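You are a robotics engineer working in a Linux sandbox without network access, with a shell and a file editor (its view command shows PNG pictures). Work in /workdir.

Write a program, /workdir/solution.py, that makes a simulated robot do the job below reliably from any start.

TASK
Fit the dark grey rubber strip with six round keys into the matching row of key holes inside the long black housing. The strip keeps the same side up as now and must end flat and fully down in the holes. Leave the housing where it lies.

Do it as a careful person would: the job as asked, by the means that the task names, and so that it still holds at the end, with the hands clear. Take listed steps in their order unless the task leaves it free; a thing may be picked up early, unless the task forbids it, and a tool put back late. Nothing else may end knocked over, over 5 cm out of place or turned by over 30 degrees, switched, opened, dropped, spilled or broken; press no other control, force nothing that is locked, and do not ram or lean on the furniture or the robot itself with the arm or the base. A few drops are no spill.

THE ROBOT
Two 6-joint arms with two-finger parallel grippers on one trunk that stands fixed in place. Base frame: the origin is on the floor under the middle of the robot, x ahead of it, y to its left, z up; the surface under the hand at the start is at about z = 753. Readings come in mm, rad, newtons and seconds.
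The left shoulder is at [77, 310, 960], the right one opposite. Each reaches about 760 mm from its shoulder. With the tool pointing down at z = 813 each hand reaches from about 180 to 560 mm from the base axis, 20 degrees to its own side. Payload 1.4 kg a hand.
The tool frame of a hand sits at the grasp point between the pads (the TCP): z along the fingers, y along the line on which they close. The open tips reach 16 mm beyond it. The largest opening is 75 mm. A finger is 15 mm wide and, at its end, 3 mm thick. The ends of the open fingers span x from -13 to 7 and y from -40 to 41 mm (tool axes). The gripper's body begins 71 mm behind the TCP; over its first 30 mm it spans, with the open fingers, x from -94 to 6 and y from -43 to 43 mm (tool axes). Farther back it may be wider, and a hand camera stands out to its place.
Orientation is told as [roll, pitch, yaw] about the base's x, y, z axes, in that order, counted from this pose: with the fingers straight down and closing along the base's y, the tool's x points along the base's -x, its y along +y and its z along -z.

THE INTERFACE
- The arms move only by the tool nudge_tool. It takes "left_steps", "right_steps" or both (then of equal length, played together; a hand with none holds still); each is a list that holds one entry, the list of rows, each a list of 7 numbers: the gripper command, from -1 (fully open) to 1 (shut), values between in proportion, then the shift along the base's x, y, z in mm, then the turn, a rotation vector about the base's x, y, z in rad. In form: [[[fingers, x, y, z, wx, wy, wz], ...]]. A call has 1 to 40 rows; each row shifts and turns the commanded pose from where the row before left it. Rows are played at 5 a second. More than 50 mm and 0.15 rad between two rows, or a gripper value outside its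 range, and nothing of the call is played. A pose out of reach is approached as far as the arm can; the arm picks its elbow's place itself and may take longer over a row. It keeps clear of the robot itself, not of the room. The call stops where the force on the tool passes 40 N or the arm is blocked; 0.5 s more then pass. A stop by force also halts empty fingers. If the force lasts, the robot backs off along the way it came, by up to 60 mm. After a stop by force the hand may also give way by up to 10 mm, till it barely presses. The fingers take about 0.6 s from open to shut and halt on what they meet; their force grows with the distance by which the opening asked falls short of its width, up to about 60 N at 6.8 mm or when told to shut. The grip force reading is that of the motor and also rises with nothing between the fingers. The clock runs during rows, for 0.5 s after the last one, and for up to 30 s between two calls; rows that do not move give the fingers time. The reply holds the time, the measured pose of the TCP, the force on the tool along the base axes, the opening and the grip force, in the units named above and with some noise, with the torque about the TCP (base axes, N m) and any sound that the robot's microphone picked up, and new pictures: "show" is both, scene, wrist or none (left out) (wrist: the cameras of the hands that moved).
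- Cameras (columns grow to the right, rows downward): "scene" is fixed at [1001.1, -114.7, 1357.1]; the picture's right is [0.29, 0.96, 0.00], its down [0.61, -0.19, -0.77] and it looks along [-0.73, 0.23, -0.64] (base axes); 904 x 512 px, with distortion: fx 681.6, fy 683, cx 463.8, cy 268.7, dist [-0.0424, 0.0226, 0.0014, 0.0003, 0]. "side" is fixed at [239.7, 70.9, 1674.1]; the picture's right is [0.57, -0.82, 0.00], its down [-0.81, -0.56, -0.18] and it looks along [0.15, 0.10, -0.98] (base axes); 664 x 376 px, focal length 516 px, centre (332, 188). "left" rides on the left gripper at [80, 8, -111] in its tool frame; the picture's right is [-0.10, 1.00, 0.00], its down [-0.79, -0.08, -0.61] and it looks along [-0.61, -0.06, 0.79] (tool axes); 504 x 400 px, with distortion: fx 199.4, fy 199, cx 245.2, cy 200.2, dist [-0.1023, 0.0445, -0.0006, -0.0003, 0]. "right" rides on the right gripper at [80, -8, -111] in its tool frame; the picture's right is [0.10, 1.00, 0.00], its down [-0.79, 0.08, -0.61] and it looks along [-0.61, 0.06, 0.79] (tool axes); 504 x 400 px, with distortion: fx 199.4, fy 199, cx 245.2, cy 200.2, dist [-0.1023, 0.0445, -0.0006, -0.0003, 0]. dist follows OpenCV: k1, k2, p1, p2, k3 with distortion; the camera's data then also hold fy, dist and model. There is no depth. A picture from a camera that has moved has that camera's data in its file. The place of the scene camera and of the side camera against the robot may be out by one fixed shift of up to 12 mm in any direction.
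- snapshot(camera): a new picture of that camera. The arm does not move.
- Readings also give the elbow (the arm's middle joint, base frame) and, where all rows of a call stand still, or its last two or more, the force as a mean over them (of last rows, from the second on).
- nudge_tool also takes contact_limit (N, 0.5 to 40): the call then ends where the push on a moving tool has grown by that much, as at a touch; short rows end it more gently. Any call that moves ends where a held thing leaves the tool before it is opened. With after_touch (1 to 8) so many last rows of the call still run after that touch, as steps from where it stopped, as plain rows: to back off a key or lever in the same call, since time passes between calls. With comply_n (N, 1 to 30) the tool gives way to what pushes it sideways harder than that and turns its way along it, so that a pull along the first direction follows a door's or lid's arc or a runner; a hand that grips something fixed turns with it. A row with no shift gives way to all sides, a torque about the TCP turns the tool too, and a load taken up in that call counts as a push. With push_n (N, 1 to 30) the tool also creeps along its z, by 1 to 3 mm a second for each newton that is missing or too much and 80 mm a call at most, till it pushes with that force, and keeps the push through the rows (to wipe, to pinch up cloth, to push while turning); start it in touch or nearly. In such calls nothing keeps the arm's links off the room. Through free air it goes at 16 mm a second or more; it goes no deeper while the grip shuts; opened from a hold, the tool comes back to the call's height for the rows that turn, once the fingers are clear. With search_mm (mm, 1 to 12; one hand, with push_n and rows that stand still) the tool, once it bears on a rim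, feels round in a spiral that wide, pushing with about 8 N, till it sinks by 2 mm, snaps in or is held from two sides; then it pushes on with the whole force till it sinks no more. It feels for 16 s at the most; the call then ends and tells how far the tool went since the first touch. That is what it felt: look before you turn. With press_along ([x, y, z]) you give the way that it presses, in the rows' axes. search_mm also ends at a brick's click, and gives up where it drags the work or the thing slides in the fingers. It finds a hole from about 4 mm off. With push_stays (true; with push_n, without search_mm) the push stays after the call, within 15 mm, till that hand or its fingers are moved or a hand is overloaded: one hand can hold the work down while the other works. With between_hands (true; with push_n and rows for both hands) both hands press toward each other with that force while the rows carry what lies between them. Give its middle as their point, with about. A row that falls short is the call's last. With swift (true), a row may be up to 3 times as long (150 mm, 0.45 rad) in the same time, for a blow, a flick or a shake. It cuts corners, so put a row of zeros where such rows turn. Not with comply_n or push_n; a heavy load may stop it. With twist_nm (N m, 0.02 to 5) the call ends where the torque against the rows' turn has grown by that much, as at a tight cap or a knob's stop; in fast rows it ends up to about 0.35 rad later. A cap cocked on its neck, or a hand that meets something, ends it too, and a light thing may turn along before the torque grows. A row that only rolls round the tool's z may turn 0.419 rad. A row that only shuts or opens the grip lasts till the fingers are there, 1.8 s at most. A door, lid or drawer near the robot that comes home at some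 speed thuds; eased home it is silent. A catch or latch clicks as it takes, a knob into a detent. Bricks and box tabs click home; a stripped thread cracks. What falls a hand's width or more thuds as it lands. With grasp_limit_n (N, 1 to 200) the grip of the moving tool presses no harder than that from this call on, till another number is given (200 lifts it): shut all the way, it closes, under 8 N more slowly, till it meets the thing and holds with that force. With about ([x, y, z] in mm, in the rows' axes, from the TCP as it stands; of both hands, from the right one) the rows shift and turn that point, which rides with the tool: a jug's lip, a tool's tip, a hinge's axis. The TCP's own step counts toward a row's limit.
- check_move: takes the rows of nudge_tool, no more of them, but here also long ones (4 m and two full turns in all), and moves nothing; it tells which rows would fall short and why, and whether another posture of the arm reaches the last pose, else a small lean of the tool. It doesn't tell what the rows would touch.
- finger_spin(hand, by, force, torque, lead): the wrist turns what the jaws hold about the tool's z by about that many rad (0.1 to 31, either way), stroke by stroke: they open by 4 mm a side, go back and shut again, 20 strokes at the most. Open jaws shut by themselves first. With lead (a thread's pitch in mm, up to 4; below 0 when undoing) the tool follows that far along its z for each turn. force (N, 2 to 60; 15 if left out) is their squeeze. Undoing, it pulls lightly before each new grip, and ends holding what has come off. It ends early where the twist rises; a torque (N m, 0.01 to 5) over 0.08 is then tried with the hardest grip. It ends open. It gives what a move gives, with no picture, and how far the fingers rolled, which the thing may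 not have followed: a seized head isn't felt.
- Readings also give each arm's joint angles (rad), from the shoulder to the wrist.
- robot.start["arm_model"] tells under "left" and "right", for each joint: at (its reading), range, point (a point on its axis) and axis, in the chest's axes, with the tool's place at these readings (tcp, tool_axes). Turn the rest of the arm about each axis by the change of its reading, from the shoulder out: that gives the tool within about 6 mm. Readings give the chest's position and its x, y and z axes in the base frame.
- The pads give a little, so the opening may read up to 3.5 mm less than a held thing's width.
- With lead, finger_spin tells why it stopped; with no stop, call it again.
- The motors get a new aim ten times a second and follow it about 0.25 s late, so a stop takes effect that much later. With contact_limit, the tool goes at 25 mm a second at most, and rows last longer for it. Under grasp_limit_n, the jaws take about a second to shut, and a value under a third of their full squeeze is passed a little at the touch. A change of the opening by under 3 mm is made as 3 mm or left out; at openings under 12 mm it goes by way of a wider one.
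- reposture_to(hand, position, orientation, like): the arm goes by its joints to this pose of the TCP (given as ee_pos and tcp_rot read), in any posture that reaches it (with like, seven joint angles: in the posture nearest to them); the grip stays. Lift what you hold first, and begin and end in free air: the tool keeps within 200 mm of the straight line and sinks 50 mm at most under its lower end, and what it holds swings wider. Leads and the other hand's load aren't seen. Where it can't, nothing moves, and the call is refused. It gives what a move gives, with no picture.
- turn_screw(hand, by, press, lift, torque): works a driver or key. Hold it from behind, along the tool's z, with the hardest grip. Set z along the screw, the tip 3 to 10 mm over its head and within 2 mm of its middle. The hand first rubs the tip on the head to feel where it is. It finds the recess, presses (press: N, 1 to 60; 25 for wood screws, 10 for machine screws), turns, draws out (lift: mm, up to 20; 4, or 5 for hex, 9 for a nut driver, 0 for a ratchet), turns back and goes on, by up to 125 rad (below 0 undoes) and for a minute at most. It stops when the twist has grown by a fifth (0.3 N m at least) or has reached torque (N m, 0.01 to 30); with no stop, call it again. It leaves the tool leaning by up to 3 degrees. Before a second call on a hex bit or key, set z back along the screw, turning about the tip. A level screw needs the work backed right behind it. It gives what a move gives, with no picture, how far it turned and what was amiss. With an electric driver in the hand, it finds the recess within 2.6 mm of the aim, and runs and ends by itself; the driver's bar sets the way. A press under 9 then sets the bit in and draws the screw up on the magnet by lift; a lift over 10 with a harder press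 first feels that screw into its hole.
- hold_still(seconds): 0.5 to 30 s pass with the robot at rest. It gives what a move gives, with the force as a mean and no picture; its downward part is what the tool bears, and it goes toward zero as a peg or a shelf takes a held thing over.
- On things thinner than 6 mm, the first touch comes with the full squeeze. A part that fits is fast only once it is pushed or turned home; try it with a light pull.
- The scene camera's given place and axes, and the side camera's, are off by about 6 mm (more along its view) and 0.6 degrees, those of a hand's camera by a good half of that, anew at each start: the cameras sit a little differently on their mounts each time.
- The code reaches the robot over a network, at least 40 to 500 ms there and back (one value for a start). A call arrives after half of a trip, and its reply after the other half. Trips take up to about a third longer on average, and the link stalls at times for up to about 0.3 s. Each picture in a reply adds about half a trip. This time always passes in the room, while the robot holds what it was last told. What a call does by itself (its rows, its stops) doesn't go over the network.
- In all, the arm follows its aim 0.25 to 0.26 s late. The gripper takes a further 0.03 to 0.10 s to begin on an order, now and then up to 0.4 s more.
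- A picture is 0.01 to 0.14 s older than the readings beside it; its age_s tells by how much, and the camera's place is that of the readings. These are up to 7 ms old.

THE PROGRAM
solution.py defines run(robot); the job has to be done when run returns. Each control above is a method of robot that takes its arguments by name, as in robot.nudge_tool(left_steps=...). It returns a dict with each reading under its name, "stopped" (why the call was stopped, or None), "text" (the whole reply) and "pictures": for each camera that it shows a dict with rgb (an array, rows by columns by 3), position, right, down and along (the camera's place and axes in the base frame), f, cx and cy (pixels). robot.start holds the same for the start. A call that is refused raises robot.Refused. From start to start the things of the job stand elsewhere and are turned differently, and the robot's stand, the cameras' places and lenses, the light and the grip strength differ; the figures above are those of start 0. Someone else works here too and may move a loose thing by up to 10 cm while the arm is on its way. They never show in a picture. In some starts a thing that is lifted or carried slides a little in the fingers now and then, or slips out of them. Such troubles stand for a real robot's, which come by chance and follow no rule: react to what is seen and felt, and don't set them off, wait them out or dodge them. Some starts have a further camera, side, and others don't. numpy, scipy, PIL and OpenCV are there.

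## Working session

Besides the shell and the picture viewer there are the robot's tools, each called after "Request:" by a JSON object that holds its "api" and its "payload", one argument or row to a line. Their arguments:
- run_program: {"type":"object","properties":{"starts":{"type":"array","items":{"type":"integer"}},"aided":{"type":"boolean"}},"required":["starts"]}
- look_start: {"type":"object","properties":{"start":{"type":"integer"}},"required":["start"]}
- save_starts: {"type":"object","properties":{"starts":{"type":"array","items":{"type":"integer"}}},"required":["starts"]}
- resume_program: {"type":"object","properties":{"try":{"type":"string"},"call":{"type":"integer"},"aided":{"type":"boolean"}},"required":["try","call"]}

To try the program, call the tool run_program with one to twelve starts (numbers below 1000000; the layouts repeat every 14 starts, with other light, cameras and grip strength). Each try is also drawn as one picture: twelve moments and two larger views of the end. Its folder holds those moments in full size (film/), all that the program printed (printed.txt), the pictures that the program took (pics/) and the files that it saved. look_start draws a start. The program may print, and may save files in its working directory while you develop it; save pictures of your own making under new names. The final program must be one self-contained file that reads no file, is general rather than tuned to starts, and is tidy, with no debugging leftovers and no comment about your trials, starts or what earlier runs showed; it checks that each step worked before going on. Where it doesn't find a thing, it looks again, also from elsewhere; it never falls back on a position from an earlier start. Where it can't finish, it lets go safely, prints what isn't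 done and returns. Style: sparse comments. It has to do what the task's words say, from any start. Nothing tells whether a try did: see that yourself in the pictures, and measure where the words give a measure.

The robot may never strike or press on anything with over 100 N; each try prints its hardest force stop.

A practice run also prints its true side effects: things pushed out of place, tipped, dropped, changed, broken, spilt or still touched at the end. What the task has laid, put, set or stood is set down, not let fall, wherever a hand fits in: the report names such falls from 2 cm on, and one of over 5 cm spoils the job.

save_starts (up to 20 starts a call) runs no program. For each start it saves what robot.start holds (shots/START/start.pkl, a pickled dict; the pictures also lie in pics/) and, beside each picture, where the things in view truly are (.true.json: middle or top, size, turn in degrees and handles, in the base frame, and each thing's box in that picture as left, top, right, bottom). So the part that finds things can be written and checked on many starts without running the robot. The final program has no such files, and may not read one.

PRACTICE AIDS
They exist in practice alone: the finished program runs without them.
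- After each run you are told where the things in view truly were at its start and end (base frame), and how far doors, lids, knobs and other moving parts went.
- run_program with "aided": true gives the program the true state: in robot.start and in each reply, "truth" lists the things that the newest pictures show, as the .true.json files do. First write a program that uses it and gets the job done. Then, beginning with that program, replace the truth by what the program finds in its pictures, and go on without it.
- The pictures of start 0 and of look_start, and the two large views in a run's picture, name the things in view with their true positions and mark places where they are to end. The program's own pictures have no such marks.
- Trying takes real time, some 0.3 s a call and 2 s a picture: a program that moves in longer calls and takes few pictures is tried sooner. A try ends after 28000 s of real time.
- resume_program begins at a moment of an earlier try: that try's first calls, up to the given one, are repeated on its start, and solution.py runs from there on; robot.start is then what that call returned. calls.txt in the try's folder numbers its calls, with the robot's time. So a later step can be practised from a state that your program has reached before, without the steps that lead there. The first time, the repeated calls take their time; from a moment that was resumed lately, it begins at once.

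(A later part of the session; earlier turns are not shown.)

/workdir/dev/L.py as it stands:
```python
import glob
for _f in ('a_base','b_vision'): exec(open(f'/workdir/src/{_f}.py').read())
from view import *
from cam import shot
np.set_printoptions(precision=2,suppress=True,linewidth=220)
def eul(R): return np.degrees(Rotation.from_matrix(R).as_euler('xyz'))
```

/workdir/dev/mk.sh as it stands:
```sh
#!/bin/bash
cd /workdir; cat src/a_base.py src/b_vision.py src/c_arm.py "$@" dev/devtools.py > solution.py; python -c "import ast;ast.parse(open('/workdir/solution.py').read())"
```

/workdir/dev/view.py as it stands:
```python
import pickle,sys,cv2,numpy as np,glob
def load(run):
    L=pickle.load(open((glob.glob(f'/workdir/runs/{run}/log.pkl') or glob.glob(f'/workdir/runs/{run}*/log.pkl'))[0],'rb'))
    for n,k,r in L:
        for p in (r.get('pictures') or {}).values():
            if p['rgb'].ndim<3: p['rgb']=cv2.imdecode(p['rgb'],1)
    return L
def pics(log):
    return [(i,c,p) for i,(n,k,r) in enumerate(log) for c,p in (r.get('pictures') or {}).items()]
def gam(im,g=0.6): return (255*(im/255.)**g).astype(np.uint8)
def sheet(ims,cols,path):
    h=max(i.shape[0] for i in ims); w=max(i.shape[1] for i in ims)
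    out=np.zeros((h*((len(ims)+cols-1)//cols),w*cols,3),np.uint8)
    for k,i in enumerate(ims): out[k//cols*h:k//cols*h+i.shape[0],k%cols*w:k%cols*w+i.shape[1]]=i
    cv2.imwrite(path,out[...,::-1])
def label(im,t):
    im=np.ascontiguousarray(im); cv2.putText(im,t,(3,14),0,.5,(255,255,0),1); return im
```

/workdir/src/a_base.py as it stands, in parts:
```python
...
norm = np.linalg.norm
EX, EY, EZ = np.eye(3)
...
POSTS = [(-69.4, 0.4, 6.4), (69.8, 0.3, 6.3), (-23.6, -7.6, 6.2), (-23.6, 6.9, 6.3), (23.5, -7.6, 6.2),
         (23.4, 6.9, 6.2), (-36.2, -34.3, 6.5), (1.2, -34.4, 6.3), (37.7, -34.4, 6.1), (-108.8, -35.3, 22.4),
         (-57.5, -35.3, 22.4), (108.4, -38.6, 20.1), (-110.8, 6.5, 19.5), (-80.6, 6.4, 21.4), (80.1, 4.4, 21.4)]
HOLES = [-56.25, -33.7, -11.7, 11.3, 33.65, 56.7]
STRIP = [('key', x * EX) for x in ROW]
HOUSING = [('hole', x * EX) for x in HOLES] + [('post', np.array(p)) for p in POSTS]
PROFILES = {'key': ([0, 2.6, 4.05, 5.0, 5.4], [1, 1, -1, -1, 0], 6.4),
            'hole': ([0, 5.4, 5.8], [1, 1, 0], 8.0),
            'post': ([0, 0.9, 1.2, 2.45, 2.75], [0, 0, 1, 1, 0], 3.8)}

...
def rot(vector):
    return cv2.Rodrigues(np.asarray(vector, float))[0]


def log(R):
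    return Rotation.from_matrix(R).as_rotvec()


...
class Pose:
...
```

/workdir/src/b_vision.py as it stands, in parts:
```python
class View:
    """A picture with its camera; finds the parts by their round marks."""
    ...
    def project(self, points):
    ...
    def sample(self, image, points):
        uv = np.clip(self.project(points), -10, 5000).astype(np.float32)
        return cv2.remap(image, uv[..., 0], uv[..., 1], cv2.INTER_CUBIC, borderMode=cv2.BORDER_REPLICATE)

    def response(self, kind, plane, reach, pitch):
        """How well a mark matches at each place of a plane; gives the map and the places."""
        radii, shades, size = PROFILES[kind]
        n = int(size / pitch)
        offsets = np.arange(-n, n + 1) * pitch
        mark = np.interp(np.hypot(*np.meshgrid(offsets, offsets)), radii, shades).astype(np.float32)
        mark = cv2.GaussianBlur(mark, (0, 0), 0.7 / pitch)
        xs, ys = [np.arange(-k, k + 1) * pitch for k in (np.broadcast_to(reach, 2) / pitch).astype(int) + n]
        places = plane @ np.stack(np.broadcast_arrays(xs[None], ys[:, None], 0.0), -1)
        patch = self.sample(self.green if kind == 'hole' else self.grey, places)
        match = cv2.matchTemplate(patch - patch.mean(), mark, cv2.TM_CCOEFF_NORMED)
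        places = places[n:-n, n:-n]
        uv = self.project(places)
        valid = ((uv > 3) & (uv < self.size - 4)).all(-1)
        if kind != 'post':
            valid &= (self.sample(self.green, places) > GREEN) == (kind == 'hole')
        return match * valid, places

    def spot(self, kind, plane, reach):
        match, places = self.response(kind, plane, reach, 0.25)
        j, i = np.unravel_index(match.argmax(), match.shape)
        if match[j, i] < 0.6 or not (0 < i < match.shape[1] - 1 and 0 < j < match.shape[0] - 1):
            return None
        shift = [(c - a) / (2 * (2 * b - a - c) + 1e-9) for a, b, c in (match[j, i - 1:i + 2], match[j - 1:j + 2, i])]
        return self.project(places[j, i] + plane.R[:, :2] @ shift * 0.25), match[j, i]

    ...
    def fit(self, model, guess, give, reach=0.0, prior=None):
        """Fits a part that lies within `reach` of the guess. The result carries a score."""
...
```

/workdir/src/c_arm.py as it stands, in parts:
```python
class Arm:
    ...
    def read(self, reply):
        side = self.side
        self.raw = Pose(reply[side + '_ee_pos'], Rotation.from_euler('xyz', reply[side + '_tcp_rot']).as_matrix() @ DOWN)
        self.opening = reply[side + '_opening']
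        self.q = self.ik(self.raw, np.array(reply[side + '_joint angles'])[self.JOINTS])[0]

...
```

View /tmp/a.png

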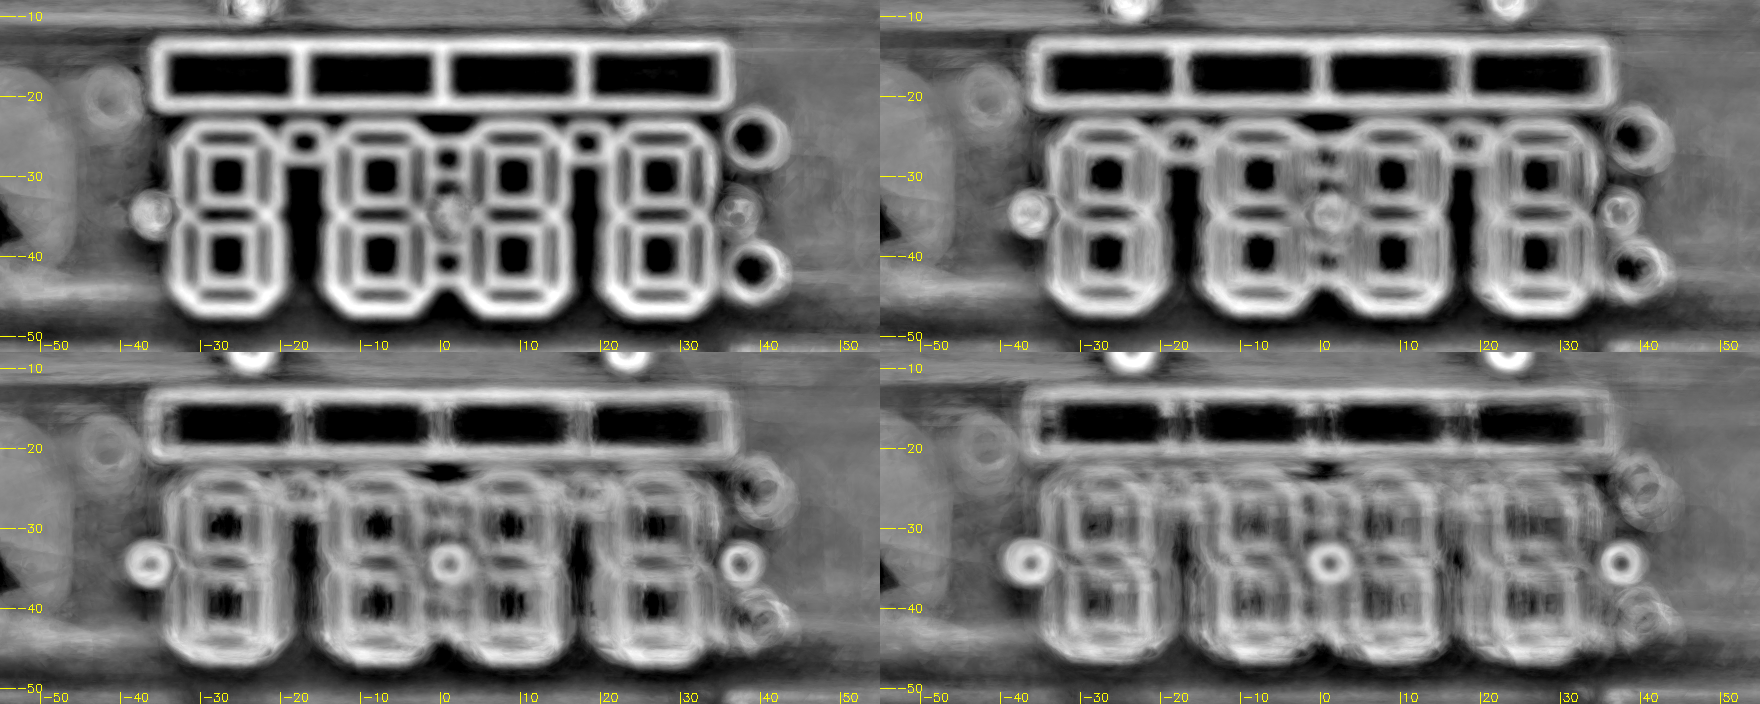

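```bash
cd /workdir/src; python - <<'EOF'
s=open('a_base.py').read()
s=s.replace('''HOUSING = [('hole', x * EX) for x in HOLES] + [('post', np.array(p)) for p in POSTS]''','''CELLS = [(x, y, 3.8) for x in (-26.5, -7.3, 9.2, 27.5) for y in (-30, -39.8)]
RINGS = [(39, -25.2, 3.8), (39, -41.5, 3.8), (-41, -20.3, 2.5)]
HOUSING = [('hole', x * EX) for x in HOLES] + [(k, np.array(p)) for k, P in (('post', POSTS), ('cell', CELLS), ('ring', RINGS)) for p in P]''')
s=s.replace('''[0, 0, 1, 1, 0], 3.8)}''','''[0, 0, 1, 1, 0], 3.8),
            'ring': ([0, 2.1, 2.4, 3.4, 3.7], [0, 0, 1, 1, 0], 4.2),
            'cell': ([0, 1.9, 2.2, 3.3, 3.6, 4.9, 5.2, 6.2, 6.5], [0, 0, 1, 1, 0, 0, 1, 1, 0], 6.0)}''')
open('a_base.py','w').write(s)
s=open('b_vision.py').read()
s=s.replace('''        mark = np.interp(np.hypot(*np.meshgrid(offsets, offsets)), radii, shades).astype(np.float32)
''','''        x, y = np.meshgrid(offsets, offsets)
        radius = (x ** 4 + (y / 1.13) ** 4) ** 0.25 if kind == 'cell' else np.hypot(x, y)
        mark = np.interp(radius, radii, shades).astype(np.float32)
''').replace("if kind != 'post':","if kind in ('key', 'hole'):")
open('b_vision.py','w').write(s)
EOF
cd ../dev; cat > t9.py <<'EOF'
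from L import *
import re
D=pickle.load(open('D.pkl','rb'))
# add tracked close views from logs
for run in ('014_start11','014_start1','018_start11','018_start1'):
    L=load(run); 
    for line in open(f'../runs/{run}/log.txt'):
        m=re.match(r'\[(\d+)\]\s+rel',line)
        if not m: continue
        i=int(m[1]); p=list(L[i][2]['pictures'].values())[0]; v=View(p)
        n=[float(x) for x in re.findall(r'-?\d+\.\d*',line.split('| H')[1])][:6]
        side=list(L[i][2]['pictures'])[0]
        lean=[float(x) for x in re.findall(r'-?\d+\.\d*',[l for l in open(f'../runs/{run}/log.txt') if 'lean' in l][0])]
        tp=np.array(L[i][2][side+'_ee_pos']); sh=np.array([77,310 if side=='left' else -310]); sw=rot(EZ*np.arctan2(*(tp[:2]-sh)[::-1]))
        E=sw@Rotation.from_euler('xyz',lean,degrees=True).as_matrix()@sw.T
        h=Pose(tp+E.T@(np.array(n[:3])-tp),E.T@Rotation.from_euler('xyz',n[3:],degrees=True).as_matrix())
        D.append((run,i,p,h.p,h.R))
pickle.dump(D,open('D2.pkl','wb')); print(len(D))
EOF
python t9.py; cat > ba.py <<'EOF'
from L import *
from scipy.sparse import lil_matrix
D=pickle.load(open('D2.pkl','rb'))
M=[(k,np.array(p,float)) for k,p in HOUSING]; X0=np.array([p for k,p in M])
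V=[View(d[2]) for d in D]; H=[Pose(d[3],d[4]) for d in D]
for it in range(2):
    obs=[]
    for j,v in enumerate(V):
        h=v.fit(M,H[j],(.05,.05,.05))
        if h is None: print('lost',D[j][:2]); continue
        H[j]=h
        for i,(k,x) in enumerate(M):
            hit=v.spot(k,h@Pose(x),1.5)
            if hit: obs.append((j,i,*hit[0],hit[1]))
    obs=np.array(obs); J=obs[:,0].astype(int); I=obs[:,1].astype(int); n=len(M)
    def res(z):
        X=z[:3*n].reshape(n,3); r=np.zeros((len(obs),2))
        for j in np.unique(J):
            w=z[3*n+6*j:3*n+6*j+6]; m=J==j
            r[m]=V[j].project(H[j]@Pose(w[:3],rot(w[3:]))@X[I[m]])-obs[m,2:4]
        return np.r_[r.ravel()/.15,((X-X0)/np.where(np.arange(n)<21,.5,3)[:,None]).ravel()]
    S=lil_matrix((2*len(obs)+3*n,3*n+6*len(V)),dtype=int)
    for o,(j,i) in enumerate(zip(J,I)): S[2*o:2*o+2,3*i:3*i+3]=1; S[2*o:2*o+2,3*n+6*j:3*n+6*j+6]=1
    for k in range(3*n): S[2*len(obs)+k,k]=1
    s=least_squares(res,np.r_[np.array([p for k,p in M]).ravel(),np.zeros(6*len(V))],jac_sparsity=S,loss='soft_l1',x_scale='jac',max_nfev=40)
    X=s.x[:3*n].reshape(n,3); M=[(k,x) for (k,_),x in zip(M,X)]
    for j in range(len(V)): w=s.x[3*n+6*j:3*n+6*j+6]; H[j]=H[j]@Pose(w[:3],rot(w[3:]))
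r=s.fun[:2*len(obs)].reshape(-1,2)*.15
for i,(k,x) in enumerate(M): print(k,x,x-X0[i],(I==i).sum(),'q %.2f rms %.2f'%(obs[I==i,4].mean(),np.sqrt((r[I==i]**2).sum(1).mean())))
print([int((J==j).sum()) for j in range(60,len(V))])
pickle.dump(M,open('M.pkl','wb'))
EOF
python ba.py
```

```text
Traceback (most recent call last):
  File "/workdir/dev/t9.py", line 10, in <module>
    i=int(m[1]); p=list(L[i][2]['pictures'].values())[0]; v=View(p)
                   ~~~~~~~~~~~~~~~~~~~~~~~~~~~~~~~~~~^^^
IndexError: list index out of range
Traceback (most recent call last):
  File "/workdir/dev/ba.py", line 3, in <module>
    D=pickle.load(open('D2.pkl','rb'))
                  ~~~~^^^^^^^^^^^^^^^
FileNotFoundError: [Errno 2] No such file or directory: 'D2.pkl'
```

```bash
cd /workdir/dev; sed -i "s/        i=int(m\[1\]); p=list/        i=int(m[1])\n        if not L[i][2]['pictures']: continue\n        p=list/" t9.py; python t9.py && python ba.py
```

```text
97
hole [-56.28   0.05   0.06] [-0.03  0.05  0.06] 59 q 0.93 rms 0.27
hole [-33.64   0.08  -0.06] [ 0.06  0.08 -0.06] 64 q 0.93 rms 0.46
hole [-11.72   0.04  -0.08] [-0.02  0.04 -0.08] 64 q 0.94 rms 0.26
hole [11.22  0.02 -0.08] [-0.08  0.02 -0.08] 64 q 0.92 rms 0.32
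hole [33.58  0.02 -0.18] [-0.07  0.02 -0.18] 59 q 0.91 rms 0.55
hole [56.72  0.02 -0.02] [ 0.02  0.02 -0.02] 53 q 0.88 rms 0.35
post [-69.49   0.41   6.3 ] [-0.09  0.01 -0.1 ] 58 q 0.84 rms 0.39
post [69.85  0.36  6.29] [ 0.05  0.06 -0.01] 62 q 0.82 rms 0.22
post [-23.54  -7.61   6.33] [ 0.06 -0.01  0.13] 55 q 0.87 rms 0.18
post [-23.55   6.92   6.35] [0.05 0.02 0.05] 55 q 0.91 rms 0.19
post [23.46 -7.63  6.34] [-0.04 -0.03  0.14] 44 q 0.89 rms 0.26
post [23.42  6.9   6.35] [ 0.02 -0.    0.15] 47 q 0.90 rms 0.35
post [-36.06 -34.28   6.5 ] [ 0.14  0.02 -0.  ] 51 q 0.79 rms 0.15
post [  1.25 -34.45   6.46] [ 0.05 -0.05  0.16] 71 q 0.75 rms 0.24
post [ 37.56 -34.44   6.19] [-0.14 -0.04  0.09] 50 q 0.76 rms 0.29
post [-108.83  -35.42   22.39] [-0.03 -0.12 -0.01] 26 q 0.81 rms 0.19
post [-57.33 -35.44  22.37] [ 0.17 -0.14 -0.03] 45 q 0.84 rms 0.17
post [108.32 -38.63  20.09] [-0.08 -0.03 -0.01] 22 q 0.81 rms 0.18
post [-110.84    6.57   19.42] [-0.04  0.07 -0.08] 44 q 0.82 rms 0.25
post [-80.58   6.51  21.51] [0.02 0.11 0.11] 69 q 0.81 rms 0.28
post [80.02  4.38 21.31] [-0.08 -0.02 -0.09] 66 q 0.81 rms 0.21
cell [-26.57 -30.11   3.63] [-0.07 -0.11 -0.17] 80 q 0.69 rms 0.06
cell [-26.57 -39.97   3.56] [-0.07 -0.17 -0.24] 81 q 0.67 rms 0.08
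cell [ -7.38 -30.14   3.61] [-0.08 -0.14 -0.19] 88 q 0.68 rms 0.07
cell [ -7.37 -39.97   3.55] [-0.07 -0.17 -0.25] 83 q 0.66 rms 0.07
cell [  9.34 -30.15   3.59] [ 0.14 -0.15 -0.21] 81 q 0.68 rms 0.07
cell [  9.31 -40.     3.54] [ 0.11 -0.2  -0.26] 69 q 0.66 rms 0.07
cell [ 27.48 -30.16   3.56] [-0.02 -0.16 -0.24] 60 q 0.71 rms 0.06
cell [ 27.5  -40.03   3.5 ] [-0.   -0.23 -0.3 ] 60 q 0.67 rms 0.08
ring [ 39.12 -25.4    3.1 ] [ 0.12 -0.2  -0.7 ] 46 q 0.81 rms 0.09
ring [ 39.15 -42.13   3.15] [ 0.15 -0.63 -0.65] 55 q 0.78 rms 0.15
ring [-39.27 -21.26  -0.68] [ 1.73 -0.96 -3.18] 42 q 0.83 rms 0.16
[16, 12, 13, 15, 13, 13, 12, 12, 12, 16, 16, 16, 16, 17, 16, 16, 17, 14, 14, 13, 13, 16, 13, 14, 11, 11, 10, 16, 15, 15, 16, 16, 16, 16, 15, 15, 15]
```

```bash
cd /workdir/dev; cat > t10.py <<'EOF'
from L import *
from scipy.optimize import minimize
D=pickle.load(open('D2.pkl','rb')); M=pickle.load(open('M.pkl','rb')); P=[]
o=np.arange(-24,25)*.25; X=np.stack(np.broadcast_arrays(o[None],o[:,None],0.),-1)
for d in D[::2]:
    v=View(d[2]); h=v.fit(M,Pose(d[3],d[4]),(.05,.05,.05))
    for k,x in M:
        if k=='cell' and v.spot(k,h@Pose(x),1.5):
            a=v.sample(v.grey,h@(X+x)); a=a-a.mean(); P.append(a/norm(a))
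P=np.array(P); m=P.mean(0); print('best possible',(P*m/norm(m)).sum((1,2)).mean())
x,y=np.meshgrid(o,o)
def f(z):
    r=(np.abs(x)**z[0]+np.abs(y/z[1])**z[0])**(1/z[0])
    t=cv2.GaussianBlur(np.interp(r,[0,z[2],z[2]+.3,z[3],z[3]+.3,z[4],z[4]+.3,z[5],z[5]+.3],[0,0,1,1,z[6],z[6],1,1,z[7]]),(0,0),2.8); t=t-t.mean()
    return -(P*t/norm(t)).sum((1,2)).mean()
z=np.array([4,1.13,1.9,3.3,4.9,6.2,0,0]); print(f(z)); s=minimize(f,z,method='Nelder-Mead',options=dict(maxiter=1500)); print(s.fun,s.x)
EOF
python t10.py
```

```text
best possible 0.92264235
-0.677835342052573
-0.8553300548471631 [ 3.36  1.1   1.95  4.02  4.77  6.52 -0.   -0.  ]
```

```bash
cd /workdir; ls; ls src dev runs | head -80; cat src/a_base.py; cat src/b_vision.py
```

```text
dev
pics
runs
shots
solution.py
src
start0
dev:
BA.pkl
D.pkl
D2.pkl
L.py
M.pkl
V.pkl
arm.py
ba.py
base.py
cam.py
cs.pkl
devtools.py
e1.py
e2.py
e3.py
e4.py
e5.py
e6.py
e7.py
f1.py
fr.py
lib.py
m1.py
m2.py
m3.py
m4.py
m5.py
m6.py
m7.py
mk.sh
reach.py
t1.py
t10.py
t2.py
t3.py
t4.py
t5.py
t6.py
t7.py
t8.py
t9.py
view.py
vis0.py
vis1.py
x1.py
x2.py

runs:
002_start2
005_start2
006_start2
007_start2
008_start2
009_start11
010_start11
011_start11
011_start13
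012_start11
013_start1
013_start11
013_start2
014_start1
014_start11
015_start11
016_start1
016_start11
017_start11
018_start1
018_start11

src:
a_base.py
b_vision.py
c_arm.py
d_job.py
"""Fits the six-key rubber strip into the key holes of the black housing."""
import cv2
import numpy as np
from scipy import ndimage
from scipy.optimize import least_squares
from scipy.spatial import cKDTree
from scipy.spatial.transform import Rotation

norm = np.linalg.norm
EX, EY, EZ = np.eye(3)
DOWN = np.diag([-1.0, 1.0, -1.0])
TABLE = 753.0
GREEN = 0.8
HIGH = TABLE + 110
RING = 8.5
LIFT = 4.5
ROLL = 0.1
SEAT = 3.7

# The parts' round marks in mm: x along the row, y toward the housing's near wall, z up.
ROW = np.array([-56.4, -33.7, -11.6, 11.6, 33.7, 56.4])
POSTS = [(-69.4, 0.4, 6.4), (69.8, 0.3, 6.3), (-23.6, -7.6, 6.2), (-23.6, 6.9, 6.3), (23.5, -7.6, 6.2),
         (23.4, 6.9, 6.2), (-36.2, -34.3, 6.5), (1.2, -34.4, 6.3), (37.7, -34.4, 6.1), (-108.8, -35.3, 22.4),
         (-57.5, -35.3, 22.4), (108.4, -38.6, 20.1), (-110.8, 6.5, 19.5), (-80.6, 6.4, 21.4), (80.1, 4.4, 21.4)]
HOLES = [-56.25, -33.7, -11.7, 11.3, 33.65, 56.7]
STRIP = [('key', x * EX) for x in ROW]
CELLS = [(x, y, 3.8) for x in (-26.5, -7.3, 9.2, 27.5) for y in (-30, -39.8)]
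RINGS = [(39, -25.2, 3.8), (39, -41.5, 3.8), (-41, -20.3, 2.5)]
HOUSING = [('hole', x * EX) for x in HOLES] + [(k, np.array(p)) for k, P in (('post', POSTS), ('cell', CELLS), ('ring', RINGS)) for p in P]
PROFILES = {'key': ([0, 2.6, 4.05, 5.0, 5.4], [1, 1, -1, -1, 0], 6.4),
            'hole': ([0, 5.4, 5.8], [1, 1, 0], 8.0),
            'post': ([0, 0.9, 1.2, 2.45, 2.75], [0, 0, 1, 1, 0], 3.8),
            'ring': ([0, 2.1, 2.4, 3.4, 3.7], [0, 0, 1, 1, 0], 4.2),
            'cell': ([0, 1.9, 2.2, 3.3, 3.6, 4.9, 5.2, 6.2, 6.5], [0, 0, 1, 1, 0, 0, 1, 1, 0], 6.0)}


class Setback(Exception):
    """A step did not work; the job is taken up again from what is seen."""


def rot(vector):
    return cv2.Rodrigues(np.asarray(vector, float))[0]


def log(R):
    return Rotation.from_matrix(R).as_rotvec()


def heading(R, near=0.0):
    """Direction of the x axis, give or take half turns."""
    return near + (np.arctan2(R[1, 0], R[0, 0]) - near + np.pi / 2) % np.pi - np.pi / 2


class Pose:
    def __init__(self, p, R=np.eye(3)):
        self.p, self.R = np.asarray(p, float), R

    def __matmul__(self, other):
        if isinstance(other, Pose):
            return Pose(self @ other.p, self.R @ other.R)
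        return np.asarray(other, float) @ self.R.T + self.p

    def __add__(self, shift):
        return Pose(self.p + shift, self.R)

    @property
    def inv(self):
        return Pose(-self.p @ self.R, self.R.T)


HALF_TURN = Pose([0, 0, 0], rot(EZ * np.pi))


class View:
    """A picture with its camera; finds the parts by their round marks."""

    def __init__(self, picture, correction=Pose([0, 0, 0])):
        u, _, v = np.linalg.svd(np.array([picture['right'], picture['down'], picture['along']], float).T)
        self.pose = correction @ Pose(picture['position'], u @ v)
        self.focus = np.array([picture['f'], picture.get('fy', picture['f'])])
        self.centre = np.array([picture['cx'], picture['cy']])
        self.dist = picture.get('dist', [0] * 5)
        rgb = np.asarray(picture['rgb'], np.float32)
        self.size = np.array(rgb.shape[1::-1])
        self.grey = np.sqrt(rgb.mean(2) + 4)
        self.green = (rgb[..., 1] - (rgb[..., 0] + rgb[..., 2]) / 2) / np.sqrt(rgb.mean(2) + 10)

    def project(self, points):
        local = self.pose.inv @ points
        depth = np.maximum(local[..., 2], 1.0)
        x, y = local[..., 0] / depth, local[..., 1] / depth
        k1, k2, p1, p2, k3 = self.dist
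        r = x * x + y * y
        gain = 1 + r * (k1 + r * (k2 + r * k3))
        return np.stack([x * gain + 2 * p1 * x * y + p2 * (r + 2 * x * x),
                         y * gain + 2 * p2 * x * y + p1 * (r + 2 * y * y)], -1) * self.focus + self.centre

    def sample(self, image, points):
        uv = np.clip(self.project(points), -10, 5000).astype(np.float32)
        return cv2.remap(image, uv[..., 0], uv[..., 1], cv2.INTER_CUBIC, borderMode=cv2.BORDER_REPLICATE)

    def response(self, kind, plane, reach, pitch):
        """How well a mark matches at each place of a plane; gives the map and the places."""
        radii, shades, size = PROFILES[kind]
        n = int(size / pitch)
        offsets = np.arange(-n, n + 1) * pitch
        x, y = np.meshgrid(offsets, offsets)
        radius = (x ** 4 + (y / 1.13) ** 4) ** 0.25 if kind == 'cell' else np.hypot(x, y)
        mark = np.interp(radius, radii, shades).astype(np.float32)
        mark = cv2.GaussianBlur(mark, (0, 0), 0.7 / pitch)
        xs, ys = [np.arange(-k, k + 1) * pitch for k in (np.broadcast_to(reach, 2) / pitch).astype(int) + n]
        places = plane @ np.stack(np.broadcast_arrays(xs[None], ys[:, None], 0.0), -1)
        patch = self.sample(self.green if kind == 'hole' else self.grey, places)
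        match = cv2.matchTemplate(patch - patch.mean(), mark, cv2.TM_CCOEFF_NORMED)
        places = places[n:-n, n:-n]
        uv = self.project(places)
        valid = ((uv > 3) & (uv < self.size - 4)).all(-1)
        if kind in ('key', 'hole'):
            valid &= (self.sample(self.green, places) > GREEN) == (kind == 'hole')
        return match * valid, places

    def spot(self, kind, plane, reach):
        match, places = self.response(kind, plane, reach, 0.25)
        j, i = np.unravel_index(match.argmax(), match.shape)
        if match[j, i] < 0.6 or not (0 < i < match.shape[1] - 1 and 0 < j < match.shape[0] - 1):
            return None
        shift = [(c - a) / (2 * (2 * b - a - c) + 1e-9) for a, b, c in (match[j, i - 1:i + 2], match[j - 1:j + 2, i])]
        return self.project(places[j, i] + plane.R[:, :2] @ shift * 0.25), match[j, i]

    def solve(self, marks, pixels, guess, prior, give):
        """The pose that puts these marks on these pixels, turned from the prior as far as `give` allows."""
        def pose(x):
            return guess @ Pose(x[:3], rot(x[3:]))

        def misses(x):
            return np.r_[(self.project(pose(x) @ marks) - pixels).ravel() / 0.2, log(prior.T @ pose(x).R) / give]

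        def robust(z):
            rho = np.array([np.log1p(z / 4) * 4, 1 / (1 + z / 4), -0.25 / (1 + z / 4) ** 2])
            rho[:, -3:] = [z[-3:], [1] * 3, [0] * 3]
            return rho

        scale = [1, 1, 1, 0.01, 0.01, 0.01]
        x = least_squares(misses, np.zeros(6), loss='soft_l1', x_scale=scale, max_nfev=20).x
        best = least_squares(misses, x, loss=robust, x_scale=scale, max_nfev=20)
        return pose(best.x), norm(best.fun[:-3].reshape(-1, 2), axis=1) * 0.2

    def fit(self, model, guess, give, reach=0.0, prior=None):
        """Fits a part that lies within `reach` of the guess. The result carries a score."""
        prior = guess.R if prior is None else prior
        if reach:
            votes = sum(ndimage.maximum_filter(np.maximum(self.response(kind, guess @ Pose(mark), reach, 0.5)[0], 0.4), 7)
                        for kind, mark in model)
            j, i = np.unravel_index(ndimage.gaussian_filter(votes, 2, mode='nearest').argmax(), votes.shape)
            guess = guess @ Pose([(i - len(votes) // 2) * 0.5, (j - len(votes) // 2) * 0.5, 0])
        for window in (3.5, 2.0, 1.5):
            seen = [(mark, *hit) for kind, mark in model if (hit := self.spot(kind, guess @ Pose(mark), window))]
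            if len(seen) < 4:
                return None
            marks, pixels, quality = map(np.array, zip(*seen))
            guess, misses = self.solve(marks, pixels, guess, prior, np.array(give))
        guess.marks, guess.score = marks[misses < 0.8], quality[misses < 0.8].sum()
        guess.misses = misses  # dev
        return guess if len(guess.marks) >= 4 else None

    def rows(self, kind, plane, reach):
        """The likeliest rows of six marks about a plane."""
        match, places = self.response(kind, plane, reach, 0.8)
        peaks = (match == ndimage.maximum_filter(match, 11)) & (match > 0.45)
        order = np.argsort(-match[peaks])[:200]
        points, weights = places[peaks][order], match[peaks][order]
        a, b = np.triu_indices(len(points), 1)
        spans, chains = points[b] - points[a], []
        for first, last in [(0, 5), (0, 4), (1, 5), (0, 3), (1, 4), (2, 5)]:
            length = ROW[last] - ROW[first]
            fits = np.abs(norm(spans, axis=1) / length - 1) < 0.15
            chains.append(points[a[fits], None] + spans[fits, None] * ((ROW - ROW[first]) / length)[:, None])
        chains = np.concatenate(chains)
        if not len(chains):
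            return
        gaps, nearest = cKDTree(points).query(chains)
        scores = (weights[nearest] * np.clip(1.3 - gaps / 3, 0, 1)).sum(1)
        for _ in range(4):
            k = scores.argmax()
            if scores[k] < 2.2:
                return
            along, hit = (chains[k, -1] - chains[k, 0]) @ plane.R, gaps[k] < 3
            guess = Pose(chains[k].mean(0), plane.R @ rot(EZ * np.arctan2(along[1], along[0])))
            yield self.solve(np.outer(ROW[hit], EX), self.project(points[nearest[k, hit]]), guess, guess.R,
                             np.array([0.02, 0.05, 1]))[0], guess.R
            scores[norm(chains.mean(1) - guess.p, axis=1) < 6] = 0

    def find_strip(self, plane, reach):
        fits = [self.fit(STRIP, guess, (0.02, 0.05, 1), prior=R) for guess, R in self.rows('key', plane, reach)]
        return max((f for f in fits if f and len(f.marks) >= 5), key=lambda f: f.score, default=None)

    def find_housing(self, plane, reach):
        fits = [self.fit(HOUSING, guess @ end, (0.05, 0.05, 1), prior=R @ end.R)
                for guess, R in self.rows('hole', plane, reach) for end in (Pose([0, 0, 0]), HALF_TURN)]
        return max((f for f in fits if f and len(f.marks) >= 11), key=lambda f: f.score, default=None)
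```

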